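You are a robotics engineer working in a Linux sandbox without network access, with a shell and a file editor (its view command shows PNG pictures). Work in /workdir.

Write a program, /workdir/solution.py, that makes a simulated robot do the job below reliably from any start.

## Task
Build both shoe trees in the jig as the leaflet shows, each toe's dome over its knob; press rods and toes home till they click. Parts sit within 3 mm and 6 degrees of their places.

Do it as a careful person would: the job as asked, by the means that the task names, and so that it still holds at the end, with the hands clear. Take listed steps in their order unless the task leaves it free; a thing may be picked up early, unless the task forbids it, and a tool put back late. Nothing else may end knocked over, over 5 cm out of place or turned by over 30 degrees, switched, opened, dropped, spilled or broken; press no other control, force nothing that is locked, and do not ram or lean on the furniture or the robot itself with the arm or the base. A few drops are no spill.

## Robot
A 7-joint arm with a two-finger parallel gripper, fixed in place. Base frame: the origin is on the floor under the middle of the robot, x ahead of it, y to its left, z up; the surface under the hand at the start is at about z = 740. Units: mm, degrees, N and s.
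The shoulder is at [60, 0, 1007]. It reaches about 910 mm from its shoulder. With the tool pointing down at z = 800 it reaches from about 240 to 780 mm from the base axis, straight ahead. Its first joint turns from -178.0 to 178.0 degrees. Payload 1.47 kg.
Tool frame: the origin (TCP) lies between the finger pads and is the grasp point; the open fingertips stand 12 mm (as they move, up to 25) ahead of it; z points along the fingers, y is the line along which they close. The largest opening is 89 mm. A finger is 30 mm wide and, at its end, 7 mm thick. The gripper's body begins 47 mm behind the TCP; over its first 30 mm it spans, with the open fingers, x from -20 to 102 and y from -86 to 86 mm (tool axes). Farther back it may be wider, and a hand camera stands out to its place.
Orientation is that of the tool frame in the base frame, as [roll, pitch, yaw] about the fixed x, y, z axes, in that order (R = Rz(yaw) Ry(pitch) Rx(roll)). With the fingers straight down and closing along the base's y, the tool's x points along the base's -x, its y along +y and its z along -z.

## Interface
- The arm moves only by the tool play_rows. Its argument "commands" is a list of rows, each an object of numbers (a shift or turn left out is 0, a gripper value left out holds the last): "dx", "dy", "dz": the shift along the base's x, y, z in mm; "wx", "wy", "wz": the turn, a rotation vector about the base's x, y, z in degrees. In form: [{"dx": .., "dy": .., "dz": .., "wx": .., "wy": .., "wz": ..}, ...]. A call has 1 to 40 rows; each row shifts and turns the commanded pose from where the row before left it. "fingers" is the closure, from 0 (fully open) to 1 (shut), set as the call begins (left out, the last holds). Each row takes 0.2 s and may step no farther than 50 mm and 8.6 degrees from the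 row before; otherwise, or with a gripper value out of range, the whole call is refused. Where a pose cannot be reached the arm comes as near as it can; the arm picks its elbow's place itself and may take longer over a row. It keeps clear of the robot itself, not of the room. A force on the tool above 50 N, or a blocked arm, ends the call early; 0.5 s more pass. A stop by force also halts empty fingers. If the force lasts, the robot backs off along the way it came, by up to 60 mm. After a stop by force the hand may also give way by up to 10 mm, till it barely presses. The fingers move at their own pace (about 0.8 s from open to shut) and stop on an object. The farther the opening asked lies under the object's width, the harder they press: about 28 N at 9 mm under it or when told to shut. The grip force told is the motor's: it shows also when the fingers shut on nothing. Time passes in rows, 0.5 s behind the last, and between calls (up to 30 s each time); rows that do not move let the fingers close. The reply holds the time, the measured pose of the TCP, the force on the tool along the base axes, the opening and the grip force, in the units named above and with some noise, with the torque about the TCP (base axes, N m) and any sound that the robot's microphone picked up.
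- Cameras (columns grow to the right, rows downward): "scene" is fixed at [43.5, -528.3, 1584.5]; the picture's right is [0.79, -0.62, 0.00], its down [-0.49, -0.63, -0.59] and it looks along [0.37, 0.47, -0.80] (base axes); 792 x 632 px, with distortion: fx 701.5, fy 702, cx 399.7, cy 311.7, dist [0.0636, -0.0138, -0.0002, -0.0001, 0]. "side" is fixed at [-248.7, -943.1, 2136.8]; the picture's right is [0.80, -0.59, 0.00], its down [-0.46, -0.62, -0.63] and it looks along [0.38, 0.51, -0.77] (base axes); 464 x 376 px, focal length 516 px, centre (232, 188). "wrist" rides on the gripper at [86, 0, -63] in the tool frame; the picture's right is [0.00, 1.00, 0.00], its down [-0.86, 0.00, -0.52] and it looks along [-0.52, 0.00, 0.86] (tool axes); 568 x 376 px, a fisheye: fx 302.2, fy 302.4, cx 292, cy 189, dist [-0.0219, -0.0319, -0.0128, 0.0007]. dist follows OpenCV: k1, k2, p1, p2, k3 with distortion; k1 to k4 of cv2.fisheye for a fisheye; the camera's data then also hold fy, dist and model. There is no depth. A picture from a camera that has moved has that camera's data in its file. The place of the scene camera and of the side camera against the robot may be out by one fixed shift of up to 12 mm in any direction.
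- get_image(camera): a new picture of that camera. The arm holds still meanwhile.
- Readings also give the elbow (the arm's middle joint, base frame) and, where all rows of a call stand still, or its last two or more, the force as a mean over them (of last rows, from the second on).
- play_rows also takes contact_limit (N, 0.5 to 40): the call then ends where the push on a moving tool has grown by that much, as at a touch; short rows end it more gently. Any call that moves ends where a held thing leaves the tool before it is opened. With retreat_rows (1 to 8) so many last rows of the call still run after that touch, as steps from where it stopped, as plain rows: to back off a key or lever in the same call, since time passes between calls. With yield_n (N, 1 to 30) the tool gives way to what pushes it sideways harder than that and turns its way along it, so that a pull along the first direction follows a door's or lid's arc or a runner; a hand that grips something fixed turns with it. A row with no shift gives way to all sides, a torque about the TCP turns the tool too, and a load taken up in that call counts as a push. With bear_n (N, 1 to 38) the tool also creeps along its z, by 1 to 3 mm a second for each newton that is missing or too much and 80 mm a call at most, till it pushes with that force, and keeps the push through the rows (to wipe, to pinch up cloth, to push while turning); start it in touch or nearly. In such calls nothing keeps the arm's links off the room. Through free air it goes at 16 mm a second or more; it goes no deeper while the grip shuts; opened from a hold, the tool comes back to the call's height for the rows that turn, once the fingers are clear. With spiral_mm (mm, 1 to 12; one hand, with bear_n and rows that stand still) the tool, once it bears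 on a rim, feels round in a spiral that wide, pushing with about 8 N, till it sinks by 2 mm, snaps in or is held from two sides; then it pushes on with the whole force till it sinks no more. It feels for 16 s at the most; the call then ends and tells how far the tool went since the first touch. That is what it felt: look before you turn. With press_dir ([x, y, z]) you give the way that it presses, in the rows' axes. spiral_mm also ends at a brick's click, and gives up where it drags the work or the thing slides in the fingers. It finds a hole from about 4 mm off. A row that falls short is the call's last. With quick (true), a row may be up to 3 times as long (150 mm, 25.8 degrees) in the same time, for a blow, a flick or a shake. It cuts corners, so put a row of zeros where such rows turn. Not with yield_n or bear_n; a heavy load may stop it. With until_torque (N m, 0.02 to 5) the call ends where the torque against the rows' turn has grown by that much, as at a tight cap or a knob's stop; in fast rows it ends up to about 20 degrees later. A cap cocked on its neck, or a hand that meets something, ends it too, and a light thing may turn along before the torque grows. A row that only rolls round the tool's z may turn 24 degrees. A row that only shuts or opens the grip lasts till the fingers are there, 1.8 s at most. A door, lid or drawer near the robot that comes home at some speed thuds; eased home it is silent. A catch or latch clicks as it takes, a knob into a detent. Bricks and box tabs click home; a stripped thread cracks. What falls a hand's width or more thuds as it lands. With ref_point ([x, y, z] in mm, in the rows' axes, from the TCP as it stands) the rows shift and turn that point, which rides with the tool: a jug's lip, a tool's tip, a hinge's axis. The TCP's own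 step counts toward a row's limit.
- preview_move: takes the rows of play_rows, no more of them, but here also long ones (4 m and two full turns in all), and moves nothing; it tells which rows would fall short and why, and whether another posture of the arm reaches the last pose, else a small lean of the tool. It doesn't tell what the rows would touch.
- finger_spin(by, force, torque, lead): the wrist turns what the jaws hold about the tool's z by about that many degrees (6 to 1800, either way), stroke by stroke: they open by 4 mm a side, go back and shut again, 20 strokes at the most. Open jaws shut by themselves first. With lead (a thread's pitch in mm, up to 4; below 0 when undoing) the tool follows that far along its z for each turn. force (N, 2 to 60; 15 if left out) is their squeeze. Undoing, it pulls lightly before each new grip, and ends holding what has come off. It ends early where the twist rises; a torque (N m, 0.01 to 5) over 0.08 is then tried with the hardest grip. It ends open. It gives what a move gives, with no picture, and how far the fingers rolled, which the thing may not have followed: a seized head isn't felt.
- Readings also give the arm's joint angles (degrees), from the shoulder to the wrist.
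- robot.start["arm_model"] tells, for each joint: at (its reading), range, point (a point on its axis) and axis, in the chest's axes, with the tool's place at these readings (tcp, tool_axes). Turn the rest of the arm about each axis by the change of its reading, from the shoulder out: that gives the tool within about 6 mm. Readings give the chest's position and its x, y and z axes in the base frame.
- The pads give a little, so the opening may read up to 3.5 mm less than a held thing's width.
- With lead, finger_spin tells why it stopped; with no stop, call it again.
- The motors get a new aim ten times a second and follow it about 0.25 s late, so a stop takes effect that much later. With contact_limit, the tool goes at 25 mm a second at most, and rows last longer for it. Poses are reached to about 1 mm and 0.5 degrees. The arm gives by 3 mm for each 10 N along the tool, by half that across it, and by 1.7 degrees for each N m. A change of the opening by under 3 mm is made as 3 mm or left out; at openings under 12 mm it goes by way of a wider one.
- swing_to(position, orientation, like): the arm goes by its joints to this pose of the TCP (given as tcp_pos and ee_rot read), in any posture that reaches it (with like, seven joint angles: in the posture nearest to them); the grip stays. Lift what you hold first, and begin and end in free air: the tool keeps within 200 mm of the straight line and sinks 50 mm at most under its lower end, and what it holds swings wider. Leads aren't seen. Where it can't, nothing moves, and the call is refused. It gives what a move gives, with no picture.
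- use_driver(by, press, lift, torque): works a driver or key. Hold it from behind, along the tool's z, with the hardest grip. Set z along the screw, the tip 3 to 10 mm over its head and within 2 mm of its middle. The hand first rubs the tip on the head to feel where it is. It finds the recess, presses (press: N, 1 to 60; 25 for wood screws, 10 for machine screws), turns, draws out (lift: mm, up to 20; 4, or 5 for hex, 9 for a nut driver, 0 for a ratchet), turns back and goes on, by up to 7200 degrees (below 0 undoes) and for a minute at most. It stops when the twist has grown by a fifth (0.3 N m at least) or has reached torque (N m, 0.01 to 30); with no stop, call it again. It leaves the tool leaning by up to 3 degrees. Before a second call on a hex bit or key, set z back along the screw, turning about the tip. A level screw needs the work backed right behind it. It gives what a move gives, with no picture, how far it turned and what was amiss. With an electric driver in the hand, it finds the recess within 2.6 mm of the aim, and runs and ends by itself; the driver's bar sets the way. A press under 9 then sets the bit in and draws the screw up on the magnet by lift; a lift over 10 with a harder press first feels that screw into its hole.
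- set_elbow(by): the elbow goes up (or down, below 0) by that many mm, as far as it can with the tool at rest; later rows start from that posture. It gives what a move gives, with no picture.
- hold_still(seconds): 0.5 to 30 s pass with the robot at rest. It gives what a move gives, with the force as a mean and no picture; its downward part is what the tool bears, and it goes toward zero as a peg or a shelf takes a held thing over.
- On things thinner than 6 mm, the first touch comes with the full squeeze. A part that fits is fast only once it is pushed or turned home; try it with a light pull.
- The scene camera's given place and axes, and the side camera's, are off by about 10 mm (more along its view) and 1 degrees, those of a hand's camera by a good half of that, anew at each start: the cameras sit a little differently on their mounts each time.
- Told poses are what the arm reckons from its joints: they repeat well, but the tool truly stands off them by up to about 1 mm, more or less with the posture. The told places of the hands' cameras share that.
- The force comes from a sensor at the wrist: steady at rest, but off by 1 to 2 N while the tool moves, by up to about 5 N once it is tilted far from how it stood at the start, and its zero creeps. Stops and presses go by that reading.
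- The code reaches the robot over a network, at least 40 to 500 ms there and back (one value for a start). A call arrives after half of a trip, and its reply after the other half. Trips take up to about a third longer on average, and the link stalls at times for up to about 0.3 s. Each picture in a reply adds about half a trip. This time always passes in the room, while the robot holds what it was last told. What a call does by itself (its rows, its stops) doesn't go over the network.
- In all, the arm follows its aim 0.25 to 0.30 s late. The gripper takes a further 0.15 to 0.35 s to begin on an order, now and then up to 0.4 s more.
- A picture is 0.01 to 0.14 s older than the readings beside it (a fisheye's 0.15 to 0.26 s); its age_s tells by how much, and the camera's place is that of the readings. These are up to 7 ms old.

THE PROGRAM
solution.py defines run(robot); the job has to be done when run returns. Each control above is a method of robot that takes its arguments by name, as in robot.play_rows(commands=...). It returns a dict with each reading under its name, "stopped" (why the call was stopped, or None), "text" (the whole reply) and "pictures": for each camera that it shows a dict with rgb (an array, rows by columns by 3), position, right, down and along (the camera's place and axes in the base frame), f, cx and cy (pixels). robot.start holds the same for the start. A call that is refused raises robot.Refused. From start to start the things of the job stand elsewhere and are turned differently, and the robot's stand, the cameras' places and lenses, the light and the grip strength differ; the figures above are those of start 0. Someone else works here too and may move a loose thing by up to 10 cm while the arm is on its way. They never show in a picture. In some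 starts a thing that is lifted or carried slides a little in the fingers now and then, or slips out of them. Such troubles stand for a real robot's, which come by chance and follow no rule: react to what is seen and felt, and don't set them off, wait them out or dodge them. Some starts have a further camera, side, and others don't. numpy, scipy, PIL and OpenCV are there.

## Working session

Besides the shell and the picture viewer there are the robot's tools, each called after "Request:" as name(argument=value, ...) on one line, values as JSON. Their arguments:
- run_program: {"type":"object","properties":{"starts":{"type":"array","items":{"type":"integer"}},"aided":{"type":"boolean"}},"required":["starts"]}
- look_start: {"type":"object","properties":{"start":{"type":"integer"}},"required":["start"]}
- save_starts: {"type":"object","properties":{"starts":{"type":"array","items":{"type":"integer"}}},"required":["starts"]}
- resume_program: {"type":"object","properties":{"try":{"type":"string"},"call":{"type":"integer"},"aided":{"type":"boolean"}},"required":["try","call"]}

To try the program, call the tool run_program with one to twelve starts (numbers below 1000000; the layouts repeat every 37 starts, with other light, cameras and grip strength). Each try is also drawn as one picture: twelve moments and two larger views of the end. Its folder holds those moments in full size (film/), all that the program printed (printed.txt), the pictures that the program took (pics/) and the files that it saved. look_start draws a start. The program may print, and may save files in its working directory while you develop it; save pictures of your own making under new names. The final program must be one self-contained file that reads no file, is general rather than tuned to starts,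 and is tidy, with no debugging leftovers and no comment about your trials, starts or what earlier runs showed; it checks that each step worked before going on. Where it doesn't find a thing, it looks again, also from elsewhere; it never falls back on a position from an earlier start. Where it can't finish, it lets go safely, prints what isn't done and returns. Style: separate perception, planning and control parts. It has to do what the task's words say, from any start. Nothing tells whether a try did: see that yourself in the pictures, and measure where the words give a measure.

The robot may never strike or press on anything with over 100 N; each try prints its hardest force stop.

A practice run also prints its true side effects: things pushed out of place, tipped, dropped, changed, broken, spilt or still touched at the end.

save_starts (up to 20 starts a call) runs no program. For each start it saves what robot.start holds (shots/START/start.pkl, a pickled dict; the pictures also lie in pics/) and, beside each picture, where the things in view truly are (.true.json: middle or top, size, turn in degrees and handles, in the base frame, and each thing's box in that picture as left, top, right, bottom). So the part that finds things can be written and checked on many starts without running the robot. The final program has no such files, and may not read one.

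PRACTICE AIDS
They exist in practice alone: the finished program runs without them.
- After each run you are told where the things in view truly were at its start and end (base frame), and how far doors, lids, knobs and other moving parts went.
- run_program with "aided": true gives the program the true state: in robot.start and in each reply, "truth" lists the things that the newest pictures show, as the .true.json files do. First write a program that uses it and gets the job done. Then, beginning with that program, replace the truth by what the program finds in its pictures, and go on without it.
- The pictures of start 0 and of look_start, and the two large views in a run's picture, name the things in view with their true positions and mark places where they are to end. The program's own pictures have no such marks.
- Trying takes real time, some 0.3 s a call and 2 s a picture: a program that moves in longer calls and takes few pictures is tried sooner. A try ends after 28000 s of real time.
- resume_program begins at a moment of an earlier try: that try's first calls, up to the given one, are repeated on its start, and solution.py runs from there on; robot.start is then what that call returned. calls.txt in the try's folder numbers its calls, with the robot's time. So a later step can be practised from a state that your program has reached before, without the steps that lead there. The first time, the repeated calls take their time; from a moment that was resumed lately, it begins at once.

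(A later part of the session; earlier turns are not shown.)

```bash
cd /workdir; cat src/c_see.py
```

```text
# ======================================================================================
# Perception
# ======================================================================================

MOUNT = frame(np.array([[0, -0.85604, -0.51691], [1, 0, 0], [0, -0.51691, 0.85604]]), (86.2, 0, -63.7))


def fingertip(opening):
    """How far the fingertips stand ahead of the TCP; they swing forward as they shut."""
    return float(np.interp(opening, (0, 10, 22, 45, 67, 89), (23.5, 24.0, 24.2, 22.7, 18.3, 11.5)))


class Lens:
    """Maps points in a camera's frame to pixels, and pixels to rays."""

    def __init__(self, data):
        self.focal = np.array([data['f'], data.get('fy', data['f'])])
        self.middle = np.array([data['cx'], data['cy']])
        self.fisheye = data.get('model') == 'fisheye'
        dist = np.asarray(data.get('dist', np.zeros(5)), float)
        self.terms = np.r_[dist[3::-1], 1] if self.fisheye else np.r_[dist[4], dist[1], dist[0], 1]

    def project(self, points):
        off_axis = np.hypot(points[..., 0], points[..., 1]) + 1e-9
        r = np.minimum(np.arctan2(off_axis, points[..., 2]), 1.25)
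        r = r if self.fisheye else np.tan(r)
        return points[..., :2] * (r * np.polyval(self.terms, r * r) / off_axis)[..., None] * self.focal + self.middle

    def rays(self, pixels):
        xy = (np.asarray(pixels, float) - self.middle) / self.focal
        seen = np.linalg.norm(xy, axis=-1, keepdims=True) + 1e-9
        r = seen
        for _ in range(8):
            r = np.minimum(seen / np.polyval(self.terms, r * r), 1.25)
        angle = r if self.fisheye else np.arctan(r)
        return np.concatenate([xy / seen * np.sin(angle), np.cos(angle)], -1)


class Picture:
    """One picture with its camera's pose, and which of its pixels show the room and not the hand."""

    def __init__(self, data, tool=None, opening=None, mount_error=np.eye(4)):
        self.rgb = np.asarray(data['rgb'], np.float32)
        self.lens = Lens(data)
        axes = Rotation.from_matrix(np.array([data['right'], data['down'], data['along']]).T).as_matrix()
        self.told = frame(axes, data['position'])
        self.tool = None
        if tool is not None:
            self.tool = frame(axes @ MOUNT[:3, :3].T, tool[:3, 3])
            self.told = self.tool @ MOUNT
        self.opening = opening
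        self._masks = None
        self.correct(mount_error)

    def correct(self, mount_error):
        self.pose = self.told @ mount_error
        self.eye = self.pose[:3, 3]
        self.clear = np.ones(self.rgb.shape[:2], np.uint8)
        if self.lens.fisheye:
            rows, columns = np.indices(self.clear.shape)
            self.clear[np.hypot(columns - self.lens.middle[0], rows - self.lens.middle[1]) > 283] = 0
        if self.tool is not None:
            self._hide_fingers()

    def _hide_fingers(self):
        tip, inner = fingertip(self.opening), self.opening / 2
        parts = (((inner, inner + 7), (tip - 45, tip)), ((inner, inner + 13), (tip - 45, tip - 15)),
                 ((inner, inner + 24), (tip - 60, tip - 36)))
        for side, (ys, zs) in itertools.product((-1, 1), parts):
            corners = list(itertools.product((-16, 16), side * np.array(ys), zs))
            self.clear[self.covered([apply(self.tool, corners)], 2)] = 0

    def covered(self, solids, margin=0):
        """The pixels that convex solids cover."""
        mask = np.zeros(self.rgb.shape[:2], np.uint8)
        for points in solids:
            outline = self.project(along_loop(rim_of(points, self.eye), count=60)[0]).round().astype(np.int32)
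            cv2.fillPoly(mask, [outline], 1)
            cv2.polylines(mask, [outline], True, 1, 2 * margin + 1)
        return mask > 0

    def project(self, points):
        return self.lens.project(apply(inverse(self.pose), points))

    def on_level(self, pixels, z):
        """Where the rays through these pixels meet the level plane at height z."""
        rays = self.lens.rays(pixels) @ self.pose[:3, :3].T
        return self.eye + rays * ((z - self.eye[2]) / np.minimum(rays[..., 2:], -1e-3))

    def sample(self, image, pixels, outside=0):
        columns, rows = np.moveaxis(np.rint(pixels).astype(int), -1, 0)
        inside = (columns >= 0) & (columns < image.shape[1]) & (rows >= 0) & (rows < image.shape[0])
        return np.where(inside, image[rows * inside, columns * inside], outside)

    def shows(self, points):
        return self.sample(self.clear, self.project(points)) > 0

    def has_view_of(self, point):
        return bool(self.shows(point)) and angle_between(point - self.eye, self.pose[:3, 2]) < 48

    def mask(self, *colours):
        if self._masks is None:
            self._masks = colour_masks(self.rgb)
        return np.any([self._masks[colour] for colour in colours], axis=0)


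def colour_masks(rgb):
    """Sorts pixels by their colour against that of the blue table top, which takes out the light's tint."""
    logs = np.log(cv2.GaussianBlur(rgb, (0, 0), 0.9) + 4)
    red, blue, light = logs[..., 0] - logs[..., 1], logs[..., 2] - logs[..., 1], logs.mean(2)
    bluish = (blue - red > 0.1) & (blue > -0.02) & (red > -0.33) & (light > 3.8)
    if bluish.sum() > 500:
        bluish &= blue - red > np.percentile((blue - red)[bluish], 90) - 0.1
        red, blue, level = red - np.median(red[bluish]), blue - np.median(blue[bluish]), np.median(light[bluish])
    else:
        red, blue, level = red + 0.17, blue - 0.12, np.median(light)
    table = (np.hypot(red, blue) < 0.09) & (light > level - 0.6)
    weight = cv2.blur(table.astype(np.float32), (61, 61))
    around = (cv2.blur(light * table, (61, 61)) + 0.02 * level) / (weight + 0.02)
    ruddy = red > 0.19 - 0.55 * blue
    dark = (light < around - 0.42) & (np.hypot(red - 0.08, blue + 0.08) < 0.2)
    return dict(table=table & ~dark, dark=dark,
                green=(red < -0.08) & (blue < -0.09) & (red + blue < -0.27),
                wood=ruddy & (red > 0.33) & (red < 0.4 - 1.1 * blue),
                beige=~ruddy & (red > 0.2) & (blue < -0.3) & (blue > -0.68),
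                brass=~ruddy & (red > 0.1) & (blue <= -0.68),
                grey=~table & ~dark & (np.hypot(red - 0.15, blue + 0.15) < 0.14))


# ---- Fitting a shape to the edges in pictures ----------------------------------------

# For each cue, the weights of log red, green and blue in a measure that falls across its outline.
CUES = dict(wood=(1, -1, 0), green=(-1, 1, 0), beige=(0.6, 0.2, -0.8), brass=(0, 0.6, -0.6),
            paper=(0.8, 0, -0.5), dark=(-0.15, -0.15, -0.15), any=(0, 0, 0))


def rim_of(points, eye):
    """The corners of a convex solid that make its outline as seen from the eye, in order."""
    ahead = unit(points.mean(0) - eye)
    right = unit(np.cross(ahead, X if abs(ahead[0]) < 0.7 else Y))
    rays = points - eye
    flat = np.c_[rays @ right, rays @ np.cross(ahead, right)] / np.maximum(rays @ ahead, 1.0)[:, None]
    return points[cv2.convexHull(np.float32(flat * 1000), returnPoints=False).ravel()]


def along_loop(corners, step=None, count=None):
    """Evenly spaced points on a closed outline, with its direction at each."""
    sides = np.roll(corners, -1, 0) - corners
    ends = np.cumsum(np.linalg.norm(sides, axis=1) + 1e-9)
    count = count or max(8, int(ends[-1] / step))
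    at = (np.arange(count) + 0.5) * ends[-1] / count
    side = np.searchsorted(ends, at)
    direction = unit(sides[side])
    return corners[side] + sides[side] - direction * (ends[side] - at)[:, None], direction


def behind(points, rim, eye):
    """Which of the points lie, as seen from the eye, inside the outline given by a rim."""
    planes = unit(np.cross(rim - eye, np.roll(rim, -1, 0) - eye))
    planes *= np.sign(planes @ (rim.mean(0) - eye))[:, None]
    return (unit(points - eye) @ planes.T).min(1) > -0.006


def model_edges(shape, eye):
    """Points on the edges that show from the eye, each edge's direction, a point inside it, and its cue."""
    step = max(0.012 * distance(eye, shape.centre), 1.0)
    rims = [rim_of(points, eye) for points, _ in shape.solids]
    found = []
    for k, (solid, cue) in enumerate(shape.solids):
        points, directions = along_loop(rims[k], step)
        keep = np.ones(len(points), bool)
        for other in set(range(len(rims))) - {k}:
            if other > 0 or shape is HEEL:
                keep &= ~behind(points, rims[other], eye)
        found.append((points[keep], directions[keep], solid.mean(0), cue))
    for marking in shape.markings:
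        middle = marking.corners.mean(0)
        if unit(eye - middle) @ marking.normal > 0.3:
            found.append((*along_loop(marking.corners, step * 0.7), middle, marking.cue))
    return [np.vstack([np.broadcast_to(CUES[part[3]] if k == 3 else part[k], part[0].shape) for part in found])
            for k in range(4)]


def find_edges(picture, pixels, normals, cues, reach):
    """Looks along each normal for the edge that suits the cue: its offset in pixels, and whether there is one."""
    steps = np.arange(-reach - 3, reach + 3.01, 0.5)
    grid = (pixels[:, None] + normals[:, None] * steps[None, :, None]).astype(np.float32)
    across = (normals[:, None, ::-1] * (1, -1)).astype(np.float32)
    colours = sum(cv2.remap(picture.rgb, grid + k * across, None, cv2.INTER_LINEAR, borderMode=cv2.BORDER_REPLICATE)
                  for k in (-1, 0, 1)) / 3
    slope = np.linalg.norm(gaussian_filter1d(colours, 1.5, axis=1, order=1), axis=2)
    logs = np.log(gaussian_filter1d(colours, 1.0, axis=1) + 6)
    change = logs[:, 2:-10] - logs[:, 10:-2]
    fall = np.where(cues.any(1)[:, None], np.einsum('nsc,nc->ns', change, cues), np.abs(change).mean(2) / 2)
    inner = slope[:, 6:-6]
    peaks = (inner >= slope[:, 5:-7]) & (inner >= slope[:, 7:-5]) & (fall > 0.05)
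    merit = peaks * np.sqrt(inner) * np.minimum(fall, 0.25) * (1 - 0.5 * (steps[6:-6] / reach) ** 2)
    best, rows = merit.argmax(1) + 6, np.arange(len(pixels))
    left, top, right = slope[rows, best - 1], slope[rows, best], slope[rows, best + 1]
    offsets = steps[best] + 0.5 * np.clip(0.5 * (left - right) / (left - 2 * top + right - 1e-9), -1, 1)
    return offsets, (merit.max(1) > 0) & (picture.sample(picture.clear, pixels + normals * offsets[:, None]) > 0)


@dataclass
class Match:
    """The edges of one shape found in one picture."""
    points: np.ndarray
    pixels: np.ndarray
    normals: np.ndarray
    sought: int


def blocked(eye, points, things):
    """Which points are hidden from the eye by the boxes of things."""
    hidden = np.zeros(len(points), bool)
    for pose, half in (box for thing in things for box in thing.boxes):
        start, ends = apply(inverse(pose), eye), apply(inverse(pose), points)
        crossings = (np.array([-half, half])[:, None] - start) / (ends - start + 1e-9)
        enter, leave = crossings.min(0).max(1), crossings.max(0).min(1)
        hidden |= (enter < leave) & (enter < 1) & (leave > 0)
    return hidden


def match_edges(picture, shape, in_camera, reach, others=()):
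    points, directions, insides, cues = model_edges(shape, inverse(in_camera)[:3, 3])
    pixels, ahead, inside = (picture.lens.project(apply(in_camera, p)) for p in (points, points + 0.2 * directions, insides))
    normals = unit((ahead - pixels)[:, ::-1] * (1, -1))
    normals *= np.where(np.sum(normals * (pixels - inside), 1) < 0, -1, 1)[:, None]
    seen = np.all([picture.sample(picture.clear, pixels + k * normals) > 0 for k in (-2, 0, 2)], axis=0)
    seen &= ~blocked(picture.eye, apply(picture.pose @ in_camera, points), others)
    points, pixels, normals, cues = points[seen], pixels[seen], normals[seen], cues[seen]
    if not seen.any():
        return Match(points, pixels, normals, 0)
    offsets, found = find_edges(picture, pixels, normals, cues, reach)
    return Match(points[found], (pixels + normals * offsets[:, None])[found], normals[found], len(points))


@dataclass
class Fit:
    values: np.ndarray
    support: float             # the share of the edges in view that were found where they should be
    edges: int                 # how many edge points those are
    sought: int                # and how many were in view


def fit_edges(pictures, shape, in_cameras, spreads, reaches, start=None, others=()):
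    """Finds the parameters that lay a shape on its edges in each picture.

    in_cameras(values) gives the shape's pose in each camera; spreads tells how far each value may be from 0.
    One more value is fitted along with them: by how many pixels blur makes outlines look wider.
    """
    spreads = np.r_[spreads, 0.4]
    values = np.zeros(len(spreads)) if start is None else np.r_[start, 0]

    def misses(at):
        return at[-1] + np.concatenate([np.sum((picture.lens.project(apply(pose, match.points)) - match.pixels) * match.normals, 1)
                                        for picture, pose, match in zip(pictures, in_cameras(at), matches)])

    for reach in reaches:
        matches = [match_edges(picture, shape, pose, reach, others) for picture, pose in zip(pictures, in_cameras(values))]
        miss = misses(values)
        slopes = np.array([(misses(values + 0.01 * step) - miss) / 0.01 for step in np.eye(len(values))]).T
        step = np.zeros(len(values))
        for scale in np.geomspace(reach / 2, max(0.5, reach / 6), 5):
            weights = 1 / (1 + ((miss + slopes @ step) / scale) ** 2) / max(1.0, reach / 4) ** 2
            firmness = slopes.T @ (slopes * weights[:, None]) + np.diag(spreads ** -2.0)
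            step = -np.linalg.solve(firmness, slopes.T @ (weights * miss) + values / spreads ** 2)
        values = values + step
    good, sought = float(np.sum(1 / (1 + (misses(values) / 1.5) ** 4))), sum(match.sought for match in matches)
    return Fit(values, good / max(1, sought), int(good), sought)


def refine(pictures, shape, pose, spreads, reaches, others=(), axes=np.eye(4)):
    """Improves a pose by shifts along, and turns about, the given axes through the shape's centre."""
    pivot = frame(axes[:3, :3], apply(pose, shape.centre))
    rest = inverse(pivot) @ pose
    to_cameras = [inverse(picture.pose) @ pivot for picture in pictures]
    fit = fit_edges(pictures, shape, lambda values: [to_camera @ nudge(values) @ rest for to_camera in to_cameras],
                    spreads, reaches, others=others)
    return pivot @ nudge(fit.values) @ rest, fit


def calibrate(pictures, jig_pose, mount_error):
    """Finds how the hand's camera sits on its mount, and the jig's pose, from several pictures of the jig."""
    known = np.r_[mount_error[:3, 3], rotation_between(np.eye(4), mount_error)]
    views = [inverse(picture.told) @ jig_pose for picture in pictures]

    def in_cameras(values):
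        return [inverse(nudge(values[:6] + values[12 + 6 * k:18 + 6 * k])) @ view @ nudge(values[6:12])
                for k, view in enumerate(views)]

    spreads = np.r_[10, 10, 10, 1, 1, 1, 30, 30, 1.0, 0.05, 0.05, 10, np.tile([0.3, 0.3, 0.3, 0.04, 0.04, 0.04], len(views))]
    fit = fit_edges(pictures, JIG, in_cameras, spreads, (30, 20, 10, 5, 3, 2, 2),
                    np.r_[known, np.zeros(len(spreads) - 6)])
    return nudge(fit.values[:6]), jig_pose @ nudge(fit.values[6:12]), fit


# ---- Finding things without knowing where they are -----------------------------------

def blobs(mask, smallest):
    """The connected patches of a mask, each with its holes filled, as (pixels, outline)."""
    closed = cv2.morphologyEx(mask.astype(np.uint8), cv2.MORPH_CLOSE, np.ones((3, 3), np.uint8))
    for outline in cv2.findContours(closed, cv2.RETR_EXTERNAL, cv2.CHAIN_APPROX_NONE)[0]:
        if cv2.contourArea(outline) >= smallest:
            yield cv2.drawContours(np.zeros_like(closed), [outline], -1, 1, -1)


def guesses(picture, patch, shape, rest, count):
    """The poses of a shape, resting in a given way, whose outlines lie best on a patch's rim."""
    unknown = picture.clear == 0
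    inward = cv2.distanceTransform(patch, cv2.DIST_L2, 3)
    outward = cv2.distanceTransform(((patch == 0) & ~unknown).astype(np.uint8), cv2.DIST_L2, 3)
    inside = np.argwhere(patch)[:, ::-1]
    middle = inside.mean(0)
    seeds = inside[((inside - inside[0]) % max(1, int(np.sqrt(len(inside)) / 14)) == 0).all(1)]
    height = apply(shape.resting(rest, 0, 0, 0), shape.centre)[2]
    spot = picture.on_level(middle, height)
    size = shape.radius * picture.lens.focal[0] / distance(picture.eye, spot)
    cost = np.where(unknown, 0.1, np.minimum(inward / size, 0.2) + np.minimum(2 * outward / size, 0.6))
    found = []
    for yaw in range(0, 360 if not shape.round else 180 if rest == 'lying' else 1, 12):
        rim = rim_of(apply(shape.resting(rest, *spot[:2], yaw), shape.points), picture.eye)
        outline = along_loop(picture.project(rim), count=36)[0] - middle
        costs = picture.sample(cost, seeds[:, None] + outline, 0.15).mean(1)
        found.append((costs.min(), *picture.on_level(seeds[costs.argmin()], height)[:2], yaw))
    chosen = []
    for guess in sorted(found):
        if all(abs(wrap(other[3] - guess[3])) > 30 for other in chosen):
            chosen.append(guess)
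    return [shape.resting(rest, *guess[1:]) for guess in chosen[:count]]


def find_jig(picture):
    """The best pose for the jig in a picture, with its fit; None where nothing green is of its size."""
    green = picture.mask('green') & (picture.clear > 0)
    near_green = cv2.dilate(green.astype(np.uint8), np.ones((7, 7), np.uint8))
    best = None
    for patch in blobs(near_green, 300):
        spots = picture.on_level(np.argwhere((patch > 0) & green)[:, ::-1], TABLE_Z + PLATE_HEIGHT)
        middle, sides, angle = cv2.minAreaRect(np.float32(spots[:, :2]))
        if not (150 < max(sides) < 330 and 70 < min(sides) < 170):
            continue
        for yaw in angle + np.array([0, 180]) + (90 if sides[1] > sides[0] else 0):
            pose, fit = refine([picture], JIG, shift(*middle, TABLE_Z) @ turn(Z, yaw),
                               (30, 30, 10, 0.5, 0.5, 20), (16, 8, 4, 3, 2))
            if best is None or fit.support > best[1].support:
                best = shift(*pose[:2, 3], TABLE_Z) @ turn(Z, heading(pose[:, 0])), fit
    return best


def find_table(pictures):
    """The outline of the blue table top, as far as the pictures show it."""
    spots = []
    for picture in pictures:
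        blue = cv2.erode((picture.mask('table') & (picture.clear > 0)).astype(np.uint8), np.ones((9, 9), np.uint8))
        for patch in blobs(blue, 15000):
            spots.append(picture.on_level(np.argwhere(patch)[::7, ::-1], TABLE_Z))
    return cv2.convexHull(np.float32(np.vstack(spots)[:, :2])) if spots else None


def inside_by(outline, point):
    return cv2.pointPolygonTest(outline, (float(point[0]), float(point[1])), True)


def find_leaflet(pictures, jig):
    """The leaflet's pose, from the straight line near the jig along which paper meets the table; or None."""
    spots = []
    for picture in pictures:
        by_table = cv2.dilate(picture.mask('table').astype(np.uint8), np.ones((5, 5), np.uint8)) > 0
        paper = cv2.morphologyEx(picture.mask('grey').astype(np.uint8), cv2.MORPH_OPEN, np.ones((3, 3), np.uint8))
        for patch in blobs(paper & picture.clear, 1200):
            spots.append(picture.on_level(np.argwhere((patch > 0) & by_table)[:, ::-1], TABLE_Z))
    if not spots:
        return None
    spots = np.unique((np.vstack(spots) / 3).round(), axis=0) * 3
    best = 25, None
    for yaw in np.arange(-40, 40):
        local = apply(inverse(jig @ turn(Z, yaw)), spots)
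        for y in np.arange(-330, -70, 3):
            cells = np.unique((local[np.abs(local[:, 1] - y) < 3, 0] / 6).round()) * 6
            cells = cells[np.abs(cells - np.median(cells)) < 0.75 * LEAFLET_WIDTH] if len(cells) else cells
            if len(cells) > best[0]:
                best = len(cells), jig @ turn(Z, yaw) @ shift((cells[1] + cells[-2]) / 2, y) @ turn(X, LEAFLET_LEAN)
    return None if best[1] is None else refine(pictures, LEAFLET, best[1], (30, 30, 0.3, 0.1, 0.1, 30), (6, 3, 2))[0]


def overlap(thing, other):
    """Whether either thing has its middle inside the other."""
    return any(np.all((low <= point) & (point <= high))
               for a, b in ((thing, other), (other, thing))
               for point in [apply(inverse(a.pose), b.centre)] for low, high in a.shape.boxes)


def patches_of(picture, shapes, known, table):
    """The patches on the table that have the shapes' colour and about their size, and are none of the known things."""
    colours = picture.mask(*shapes[0].colours) & (picture.clear > 0)
    colours &= ~picture.covered([solid for thing in known for solid in thing.solids], 2)
    for patch in blobs(colours, 12):
        middle = np.argwhere(patch)[:, ::-1].mean(0)
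        spot = picture.on_level(middle, TABLE_Z + 15)
        area = patch.sum() * (distance(spot, picture.eye) / picture.lens.focal[0]) ** 2
        slant = angle_between(spot - picture.eye, -Z)
        if slant < 62 and inside_by(table, spot) > -25 and any(0.3 < area / shape.area < 3.5 for shape in shapes):
            yield slant, picture, patch


def explain(pictures, picture, patch, shapes, known):
    """The resting thing that best accounts for a patch, and how well, from 0 to 1."""
    def judged(shape, rest, pose, views, reaches):
        pose, fit = refine(views, shape, pose, shape.freedom(pose), reaches, known * (len(views) > 1))
        outline = picture.covered(Thing(shape, pose).solids) & (picture.clear > 0)
        shared = np.sum(outline & (patch > 0))
        likeness = (shared / max(1, outline.sum()) * shared / patch.sum()) ** 0.35
        return fit.support * likeness * (1.0 if rest == 'upright' else shape.toppled), shape, rest, pose

    def score_of(trial):
        return trial[0]

    trials = [judged(shape, rest, pose, [picture], (8, 4, 2)) for shape in shapes for rest in shape.rests
              for pose in guesses(picture, patch, shape, rest, 8 if shape is HEEL and rest == 'upright' else 2)]
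    views = [view for view in pictures if view is picture or view.has_view_of(max(trials, key=score_of)[3][:3, 3])]
    trials = [judged(*trial[1:], views, (4, 2)) for trial in sorted(trials, key=score_of)[-4:]]
    score, shape, _, pose = max(trials, key=score_of)
    return Thing(shape, pose), score


def find_things(pictures, shapes, known, table, least=0.55):
    """The things of these shapes, all of one colour, that rest on the table beside the known ones; the surest first."""
    found = []
    patches = [patch for picture in pictures for patch in patches_of(picture, shapes, known, table)]
    for _, picture, patch in sorted(patches, key=lambda entry: entry[0]):
        taken = picture.covered([solid for thing, score in found if score > 0.7 for solid in thing.solids], 2)
        if np.sum(patch & ~taken) > 0.35 * patch.sum():
            found.append(explain(pictures, picture, patch & ~taken, shapes, known))
    chosen = []
    for thing, score in sorted(found, key=lambda entry: -entry[1]):
        if score > least and not any(overlap(thing, other) for other in known + chosen):
            chosen.append(thing)
    return chosen


def presence(pictures, thing):
    """The share of a thing's outline, as far as it is in view, that has its colour in the best of the pictures."""
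    shares = []
    for picture in pictures:
        outline = picture.covered(thing.solids) & (picture.clear > 0)
        if picture.has_view_of(thing.centre) and outline.any():
            shares.append(picture.mask(*thing.shape.colours)[outline].mean())
    return float(np.mean(shares)) if shares else 0.0


def racked(shape, rack):
    """The rods or springs as they would stand in the rack."""
    y, z = (-RACK_ROW, 5 + ROD_LENGTH / 2) if shape is ROD else (RACK_ROW, RACK_HEIGHT + SPRING_LENGTH / 2)
    return [Thing(shape, rack @ shift(x, y, z), 'racked') for x in RACK_PLACES]


def find_rack(pictures, known, table):
    """The rack, turned so that its rods are in the right row; or None."""
    for rack in find_things(pictures, [RACK], known, table):
        rack.pose = max((rack.pose, rack.pose @ turn(Z, 180)),
                        key=lambda pose: sum(presence(pictures, rod) for rod in racked(ROD, pose)))
        return rack
    return None
```

```bash
cd /workdir; for f in dev/log.py dev/tr.sh dev/show.py dev/S.py dev/ed.py dev/build.py; do echo "#### $f"; cat $f; done; ls runs; nproc
```

```text
#### dev/log.py
import pickle as _pk, sys as _sys, time as _tm
np.set_printoptions(suppress=True,precision=1,linewidth=220)
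_LOG=[]; _W={}; _OUT=open('trace.txt','w',buffering=1)
def _p(*a): print(f"{_W['w'].hand.reply['t']:.0f}" if 'w' in _W and hasattr(_W['w'],'hand') else '',*a,file=_OUT)
_print=print
def print(*a,**k):
    _print(*a,**k)
    if 'file' not in k: _p('##',*a)
def _stack():
    f=_sys._getframe(2); n=[]
    while f:
        if f.f_code.co_name[0] not in '_<' and f.f_code.co_name!='run': n.append(f.f_code.co_name)
        if f.f_code.co_name=='run': break
        f=f.f_back
    return n
def _wrap(c,n,after=None,before=None):
    o=getattr(c,n) if c else globals()[n]
    def _f(*a,**k):
        if before: before(*a,**k)
        try: r=o(*a,**k)
        except Trouble as e:
            if n in('travel',): _p('  !travel',e,a[1][:3,3],a[1][:3,2].round(2))
            raise
        if after: after(r,*a,**k)
        return r
    setattr(c,n,_f) if c else globals().__setitem__(n,_f)
_wrap(Scout,'__init__',before=lambda s,r:_W.update(w=s))
_gi=None
def _pic(r,h,camera='wrist'):
    w=_W['w']; d=_W['last']; tr=d.get('truth'); d=dict(d['pictures'][camera]); d['rgb']=cv2.imencode('.png',np.asarray(d['rgb']))[1]
    _LOG.append(dict(tag='<'.join(_stack()[:3]),t=h.reply['t'],data=d,tool=h.pose if camera=='wrist' else None,opening=h.opening,mount=h.mount_error,truth=tr,table=w.table,
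        things=[(t.shape.name,t.pose,t.where) for t in w.things],load=w.load and (w.load.shape.name,w.load.pose)))
    if tr and w.load:
        c=apply(h.pose@w.load.pose,w.load.shape.centre); T=tr['things'] if isinstance(tr,dict) else tr
        T=[t for t in T if w.load.shape.name in t['name'].replace('spring ferrule','ferrule')]
        if T:
            t=min(T,key=lambda t:distance(t['centre'],c)); _p('   truth-est(tool)',(np.array(t['centre'])-c)@h.pose[:3,:3],'tilt',t.get('tilt'),round(angle_between((h.pose@w.load.pose)[:3,2],Z),1))
def _picb(h,camera='wrist'):
    if not hasattr(h.robot,'_patched'):
        class R:
            _patched=1
            def __init__(s,r): s.r=r
            def __getattr__(s,n): return getattr(s.r,n)
            def get_image(s,**k): _W['last']=s.r.get_image(**k); return _W['last']
        h.robot=R(h.robot)
_wrap(Hand,'picture',_pic,_picb)
def _rows(r,h,steps,**k):
    st=_stack(); rp=h.reply
    if r or rp.get('heard') or 'press' in st[:1] or 'set_opening' in st[:1] and k.get('fingers')==1:
        _p('  ','<'.join([s for s in st if s not in('line','follow')][:2]),h.pose[:3,3],'F',h.force,'w',h.opening,(r or '').replace("the force on the tool changed by as much as was asked; the commanded pose now lies on the row's line, as far along as the tool got",'TOUCH')[:150],rp.get('heard',''))
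_wrap(Hand,'rows',_rows)
_wrap(Hand,'swing',lambda r,h,*a:_p('   swing',r,h.joints.round()) if not r else None)
def _ref(r,pictures,shape,*a,**k):
    st=_stack()
    if st[0] in('confirm','inspect','measure_load'): _p(f'  #{len(_LOG)-1}','<'.join(st[:2]),shape.name,r[1].values,round(r[1].support,2),r[1].sought)
_wrap(None,'refine',_ref)
_wrap(None,'explain',lambda r,*a:_p('   explain',r[0].shape.name,r[0].centre,r[0].pose[2,:3].round(1),round(r[1],2)) if r[1]>0.3 else None)
_wrap(None,'calibrate',lambda r,*a:_p('cal',r[2].values[:6],round(r[2].support,2)))
_wrap(Scout,'travel')
_wrap(Handler,'approach',before=lambda w,th,tr:_p('approach',th.shape.name,th.centre,'cost',round(tr.cost,1),'final',tr.final,'w',tr.grip.width,'z',tr.tool[:3,2].round(1)))
_wrap(Handler,'put_down',before=lambda w,tool:_p('put_down',(tool@w.load.pose)[:3,3],(tool@w.load.pose)[2,:3].round(1),'z',tool[:3,2].round(1)))
def _ins(r,w,base,place): _p(' inserted',(inverse(base.pose@place)@w.load_pose())[:3,3],'w',w.hand.opening,'tilt',round(angle_between(w.load_pose()[:3,2],Z),1))
_wrap(Builder,'insert',_ins)
_run=run
def run(robot):
    t0=_tm.process_time()
    try: _run(robot)
    finally:
        _p('END cpu',round(_tm.process_time()-t0)); _pk.dump(_LOG,open('log.pkl','wb'))
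#### dev/tr.sh
#!/bin/bash
# tr.sh START FROM_TIME [TO_TIME]
d=$(ls -d runs/*_start$1 | tail -1); awk -v a=$2 -v b=${3:-99999} '$1>=a && $1<=b' $d/trace.txt | grep -v "press<\|take_stock" | sed 's/stopped in row [0-9]*: //; s/; the commanded pose is now the measured one//; s/  */ /g' | cut -c1-${W:-150}
#### dev/show.py
import sys; sys.path.insert(0,'/workdir/dev')
from S import *
SH={s.name:s for s in (HEEL,TOE,ROD,SPRING,FERRULE,JIG,RACK,LEAFLET,PEDESTAL)}
def raw(run):
    if not run.startswith('runs') and not run.startswith('/'): run=sorted(glob.glob(f'/workdir/runs/*_start{run}'))[-1]
    return pickle.load(open(run+'/log.pkl','rb'))
def pic_of(e):
    d=dict(e['data']); d['rgb']=cv2.imdecode(d['rgb'],1)
    return Picture(d,e['tool'],e['opening'],e['mount']) if e['tool'] is not None else Picture(d)
def things_of(e): return [Thing(SH[n],p,w) for n,p,w in e['things']]
def drawn(e,over=True):
    p=pic_of(e); items=[(t.shape,t.pose) for t in things_of(e)[1:] if p.has_view_of(t.centre) and t.shape not in (JIG,LEAFLET)]
    if e['load']: items.append((SH[e['load'][0]],e['tool']@e['load'][1]))
    return draw(p,items if over else [])
if __name__=='__main__':
    L=raw(sys.argv[1]); idx=eval(sys.argv[2]) if len(sys.argv)>2 else range(len(L)); cols=int(sys.argv[3]) if len(sys.argv)>3 else 4
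    crop=int(sys.argv[4]) if len(sys.argv)>4 else 90
    mont([drawn(L[i],len(sys.argv)<6)[:,crop:568-crop] for i in idx],'/workdir/out/m1.png',cols,labels=[f"{i} {L[i]['tag']}" for i in idx])
#### dev/S.py
import sys,glob,json,pickle,time; sys.path.insert(0,'/workdir/dev')
import build
open('/workdir/dev/_sol.py','w').write(build.source())
from _sol import *
import _sol
from mont import mont
from truth import truth,start
np.set_printoptions(suppress=True,precision=2,linewidth=200)
def draw(pic,items,k=1,gain=1.0):
    im=cv2.resize(np.clip(pic.rgb[...,::-1]*gain,0,255).astype(np.uint8),None,fx=k,fy=k,interpolation=cv2.INTER_CUBIC)
    cs=cv2.findContours(cv2.resize(1-pic.clear,None,fx=k,fy=k,interpolation=0),cv2.RETR_LIST,cv2.CHAIN_APPROX_NONE)[0]; cv2.drawContours(im,cs,-1,(90,0,90),1)
    for shape,pose in items:
        P=model_edges(shape,apply(inverse(pose),pic.eye))[0]
        for u in pic.project(apply(pose,P)): cv2.circle(im,tuple((((u+.5)*k-.5)*16).astype(int)),10,(0,255,0),-1,cv2.LINE_AA,4)
    return im
def tool_of(r): return frame(Rotation.from_euler('xyz',r['ee_rot'],degrees=True).as_matrix(),r['tcp_pos'])
#### dev/ed.py
def sub(p,a,b,n=1):
    p='/workdir/src/'+p if '/' not in p else p
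    s=open(p).read(); assert a in s,(p,a); open(p,'w').write(s.replace(a,b) if n==0 else s.replace(a,b,n))
def between(p,a,b,new):
    p='/workdir/src/'+p if '/' not in p else p
    s=open(p).read(); i=s.index(a); j=s.index(b,i) if b else len(s); open(p,'w').write(s[:i]+new+s[j:])
#### dev/build.py
import glob,sys
def source(extra=None,parts=None):
    s=''.join(open(f).read() for f in sorted(glob.glob('/workdir/src/?_*.py')) if parts is None or f.split('/')[-1][0] in parts)
    return s+('\n\n'+open(extra).read() if extra else '')
if __name__=='__main__':
    open('/workdir/solution.py','w').write(source(sys.argv[1] if len(sys.argv)>1 else None))
003_start0
004_start0
005_start0
006_start9
007_start0
007_start1
007_start2
007_start5
008_start0
008_start3
008_start4
009_start4
010_start4
011_start4
012_start4
013_start4
014_start4
015_start0
015_start4
016_start1
016_start10
016_start14
016_start22
016_start24
016_start29
016_start3
016_start7
2
```

```bash
cd /workdir; cat runs/016_start14/printed.txt | head -30; grep -n "left the tool\|thud" runs/01[56]*/trace.txt | cut -c1-220; ls runs/016_start14
```

```text
Another try at a heel: it slipped out of the fingers.
Another try at a toe: the arm did not get there (stopped in row 4: the held thing left the tool; the commanded pose is now the measured one).
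Another try at a toe: it is not where it was.
Another try at a toe: the arm did not get there (None).
Another try at a toe: the arm did not get there (None).
Another try at a toe: the arm did not get there (None).
Another try at a toe: it is not seen in its place.
Another try at a toe: none was found that the hand can take.
Another try at a toe: none was found that the hand can take.
Stopped, as a toe could not be built in. Not done: the toes.
runs/015_start0/trace.txt:263:708    travel<insert [ 494.3  411.3 1040.6] F [-0.5 -0.5 -0.4] w 57.5 stopped in row 12: the held thing left the tool; the commanded pose is now the measured one thud
runs/015_start0/trace.txt:264:708   !travel the arm did not get there (stopped in row 12: the held thing left the tool; the commanded pose is now the measured one) [ 457.3 -123.4 1003.3] [ 0. -0. -1.]
runs/015_start0/trace.txt:265:708 ## Another try at a toe: the arm did not get there (stopped in row 12: the held thing left the tool; the commanded pose is now the measured one).
runs/016_start14/trace.txt:47:135    take<fetch [ -8.6 673.9 836.6] F [-0.1 -0.2  0.1] w 41.6 stopped in row 6: the held thing left the tool; the commanded pose is now the measured one 
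runs/016_start14/trace.txt:250:697    travel<put_down [145.5 543.3 892.4] F [-0.5 -0.8  0.5] w 46.7 stopped in row 4: the held thing left the tool; the commanded pose is now the measured one 
runs/016_start14/trace.txt:251:697   !travel the arm did not get there (stopped in row 4: the held thing left the tool; the commanded pose is now the measured one) [-26.4 662.8 829.1] [ 0.8  0.4 -0.3]
runs/016_start14/trace.txt:252:697 ## Another try at a toe: the arm did not get there (stopped in row 4: the held thing left the tool; the commanded pose is now the measured one).
runs/016_start14/trace.txt:318:931    take<fetch [149.4 648.6 852.5] F [ 0.1 -0.8 -1.2] w 63.7 stopped in row 6: the held thing left the tool; the commanded pose is now the measured one 
runs/016_start7/trace.txt:32:60    take<fetch [403.5 355.9 837.2] F [ 0.1 -0.4 -0.5] w 42.1 stopped in row 6: the held thing left the tool; the commanded pose is now the measured one 
calls.txt
film
film.png
log.pkl
pics
printed.txt
solution.py
trace.txt
```

```bash
cd /workdir; W=170 dev/tr.sh 3 0 330 | head -120
```

```text
27 cal [-2.4 1. 1. 0.1 -0.5 -0.3] 0.95
27 explain rack [610.6 176.2 753.9] [-0. -0. 1.] 0.92
27 explain rack [ 900.2 -219. 754. ] [-0. 0. 1.] 0.4
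27 explain heel [132.2 586.7 774.8] [-0. -0. 1.] 0.93
27 explain toe [226.4 425.6 753.4] [ 0.1 -1. -0.2] 0.95
27 explain toe [326.7 244.1 753.2] [ 0.1 -1. -0.2] 0.88
27 explain heel [ 48.6 517. 774.9] [0. 0. 1.] 0.94
27 explain ferrule [449.6 197.9 745.9] [-0. -0. 1.] 0.69
27 explain ferrule [280.1 348.7 745.9] [-0. -0. 1.] 0.75
27 explain ferrule [403.1 142. 745.9] [-0. -0. 1.] 0.92
27 explain ferrule [449.6 197.9 745.9] [-0. -0. 1.] 0.69
27 explain ferrule [738.6 375.2 745.9] [-0. 0. 1.] 0.91
27 explain ferrule [449.6 197.9 745.9] [-0. -0. 1.] 0.67
27 explain ferrule [449.5 197.9 745.9] [-0. -0. 1.] 0.7
27 explain ferrule [449.4 198.2 745.9] [-0. -0. 1.] 0.74
54 cal [-2. -0.8 0.8 0. -0.4 -0.3] 0.96
54 #10 confirm<survey rack [ 1.8 0.4 -0. -0. -0. -0.1 -0.2] 0.98 497
54 #10 confirm<survey toe [ 2. 0.1 0.2 -0.5 -0.2 -0.1 0.1] 0.97 1028
54 #10 confirm<survey heel [ 1.6 0.3 -0.1 -0. -0. 0.2 -0.1] 0.99 139
54 #10 confirm<survey heel [ 1.7 0.4 -0.2 -0. -0. -0. -0.2] 0.98 208
54 #10 confirm<survey toe [ 2.5 0.5 1. -0. -0.3 0.1 0. ] 0.94 1165
54 #10 confirm<survey ferrule [ 1.7 0.3 -0.1 0. 0. -0. -0.2] 1.0 86
54 #10 confirm<survey ferrule [ 1.9 1. -0.1 -0. 0. -0. -0.2] 0.99 59
54 #10 confirm<survey ferrule [ 2.1 0.1 -0.4 0. 0. 0. -0.1] 0.94 155
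54 #10 confirm<survey ferrule [ 1.7 0.2 -0.2 -0. 0. -0. -0.1] 0.95 114
54 approach heel [ 50.2 517.3 774.8] cost 0.0 final True w 54 z [ 0. -0. -1.]
61 #11 confirm<approach heel [ 0.7 -0.4 -0.1 -0. 0. -0.7 -0.3] 0.98 157
70 #12 confirm<take heel [ 0.2 -0.2 -0.3 -0.1 0.1 -0. -0.1] 0.98 212
72 set_opening<take [ 51.3 523.9 807.1] F [-0.1 -0.2 0.4] w 53.6 
74 truth-est(tool) [-7.2 1.5 -0.3] tilt 0 0.5
74 #13 inspect<take heel [-0.2 0.6 0.3 0.1 0.4 0.5 -0. ] 0.99 156
81 truth-est(tool) [-7.3 -0.2 -0.4] tilt 0 0.2
81 #14 inspect<insert heel [-0.1 -0. 0. 0.1 -0.2 0.5 -0.1] 0.85 155
81 #14 confirm<insert jig [ 0.2 -0.2 -0.1 -0.1 -0.1 0. -0.2] 0.93 388
92 feel<insert [480.4 304.8 823.1] F [ 0. -0.2 0.6] w 53.6 TOUCH 
92 inserted [-0.1 -0. 0.1] w 53.6 tilt 0.0
96 #15 confirm<stands heel [ 0.5 -0. 0. -0. 0.1 1.2 -0.1] 0.97 111
96 approach heel [133.8 587.1 774.6] cost 0.0 final True w 54 z [ 0. -0. -1.]
103 #16 confirm<approach heel [ 0.1 -0.7 -0.1 0. 0.1 -0.4 -0.2] 0.99 157
111 #17 confirm<take heel [-0. 0.3 0.4 0. -0.1 0. 0.1] 0.97 213
114 set_opening<take [139.8 584.8 806.2] F [-0.2 -0.2 0.2] w 53.6 
117 truth-est(tool) [-5.9 0.3 -0.8] tilt 0 0.1
117 #18 inspect<take heel [ 0.1 0. -0.3 0. 0.1 0.2 -0. ] 1.0 159
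122 truth-est(tool) [-7.4 0.2 -1. ] tilt 0 0.3
122 #19 inspect<insert heel [-0.1 -0.1 -0. 0.1 -0.3 -0. 0. ] 0.9 158
122 #19 confirm<insert jig [-0.1 0.3 -0. 0. 0. 0.1 -0.2] 0.96 349
134 feel<insert [373.4 410.8 822.1] F [ 0.1 -0.1 0.6] w 53.6 TOUCH 
134 inserted [ 0.5 -0.5 0.4] w 53.6 tilt 0.1
138 #20 confirm<stands heel [-0.2 0.4 0.5 -0.1 0.1 0.2 -0.1] 0.91 112
138 approach rod [622.1 206.4 799.4] cost 0.0 final True w 7 z [ 0. -0. -1.]
146 #21 confirm<approach rack [ 0.4 -0.7 -0.2 -0. -0. 0.2 -0.3] 1.0 127
146 #21 confirm<approach rod [ 0.1 -0.5 -0. 0. -0.2 0. -0.2] 0.98 72
155 #22 confirm<take rod [-0.5 0.5 0. 0. 0. 0. -0.3] 0.99 106
157 set_opening<take [621.6 204.9 851.2] F [ 0. -0.2 0.2] w 6.7 
159 truth-est(tool) [-0.1 0.8 -0. ] tilt 0 0.3
159 #23 inspect<take rod [-0.1 0.7 -0.1 0.3 -0. 0. -0.5] 0.98 77
168 truth-est(tool) [-1.5 -1.4 0.2] tilt 0 0.3
168 #24 inspect<insert rod [-0.2 0. -0.1 -0. -0.1 -0. -0.5] 0.88 76
168 #24 confirm<insert heel [-0.2 0.3 -0. -0. 0. -0.4 -0.1] 0.97 99
180 feel<insert [487.1 292.6 907.2] F [-0.1 0. 1. ] w 6.7 TOUCH 
180 inserted [ 0.4 -0. 1.1] w 6.7 tilt 0.3
192 #25 confirm<stands rod [-0.1 -0.2 -0.1 -0.1 0.1 -0. -0.2] 1.0 70
192 approach rod [601.1 239.6 799.2] cost 0.5 final True w 7 z [ 0. -0. -1.]
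202 #26 confirm<approach rack [ 0. -0. -0. 0. 0. -0. -0.2] 1.0 110
202 #26 confirm<approach rod [ 0. -0.3 -0. 0. -0.2 0. -0.2] 0.97 72
210 #27 confirm<take rod [-0.1 0.5 0. 0. -0. 0. -0.2] 0.98 106
213 set_opening<take [601.4 239.1 851.2] F [-0.2 0. 0.3] w 6.7 
215 truth-est(tool) [ 0.4 -0.2 -0.1] tilt 0 0.2
215 #28 inspect<take rod [-0.1 -0.1 -0.1 0.4 -0. 0. -0.5] 0.96 76
227 truth-est(tool) [-1.8 -0.5 0.1] tilt 0 0.4
227 #29 inspect<insert rod [-0.1 -0.2 -0.1 0.1 0. -0. -1.4] 0.85 77
227 #29 confirm<insert heel [-0.1 -0.3 -0. -0. 0. -0.6 -0. ] 0.95 78
238 feel<insert [467.2 312.2 907.4] F [-0.2 0. 1.4] w 6.7 TOUCH 
238 inserted [ 0.4 -0.6 1.3] w 6.7 tilt 0.3
249 #30 confirm<stands rod [ 0.3 -0. 0. 0.1 -0.1 -0. -0.7] 0.97 70
249 approach rod [643.8 171.9 799.2] cost 0.0 final True w 7 z [ 0. -0. -1.]
259 #31 confirm<approach rack [-0.2 0.1 -0.1 -0. -0. -0. -0.2] 1.0 155
259 #31 confirm<approach rod [ 0.1 -0.5 -0. -0. -0.1 0. -0.1] 0.98 72
268 #32 confirm<take rod [-0.1 0.5 -0. 0. -0. 0. -0.3] 0.99 106
271 set_opening<take [643.4 170.8 851.3] F [-0.1 -0.1 0.4] w 6.7 
273 truth-est(tool) [-0.4 0.5 0.3] tilt 0 0.2
273 #33 inspect<take rod [-0.1 0.1 -0.1 0.1 -0. 0. -0.4] 0.95 76
278 truth-est(tool) [0. 0.4 0.3] tilt 1 0.4
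278 #34 inspect<insert rod [-0.2 0.1 -0.1 -0.1 -0.1 0. -0.5] 0.92 76
278 #34 confirm<insert heel [ 0. 0.1 0. 0. -0. 0.2 -0. ] 0.84 79
289 feel<insert [382.1 397.4 907.7] F [-0.1 -0.2 1.2] w 6.7 TOUCH 
289 inserted [-0.4 0. 1.2] w 6.7 tilt 0.1
301 #35 confirm<stands rod [ 0. -0.5 -1.2 0.2 -0.1 -0. -0.1] 0.98 69
301 approach rod [664.8 138.1 799.2] cost 0.5 final True w 7 z [ 0. -0. -1.]
309 #36 confirm<approach rack [ 0.3 -0.5 -0.2 -0. -0. 0. -0.3] 0.98 168
309 #36 confirm<approach rod [-0. -0.4 -0. -0. -0.1 -0. -0.2] 0.99 72
318 #37 confirm<take rod [-0.3 0.6 -0. 0. -0. 0. -0.3] 0.98 106
320 set_opening<take [665.3 137.8 850.8] F [ 0. -0.1 0.4] w 6.7 
322 truth-est(tool) [-1.1 -0.2 -0.2] tilt 0 0.6
322 #38 inspect<take rod [-0.1 0.2 -0.1 0. 0. 0. -0.4] 0.94 78
329 truth-est(tool) [-1.5 0.1 -0.1] tilt 1 0.4
329 #39 inspect<insert rod [ 0. -0. 0. -0.2 0. 0. -0.2] 0.83 78
329 #39 confirm<insert heel [ 0.5 -0.3 -0. -0. 0. -0.2 -0.1] 0.82 89
```

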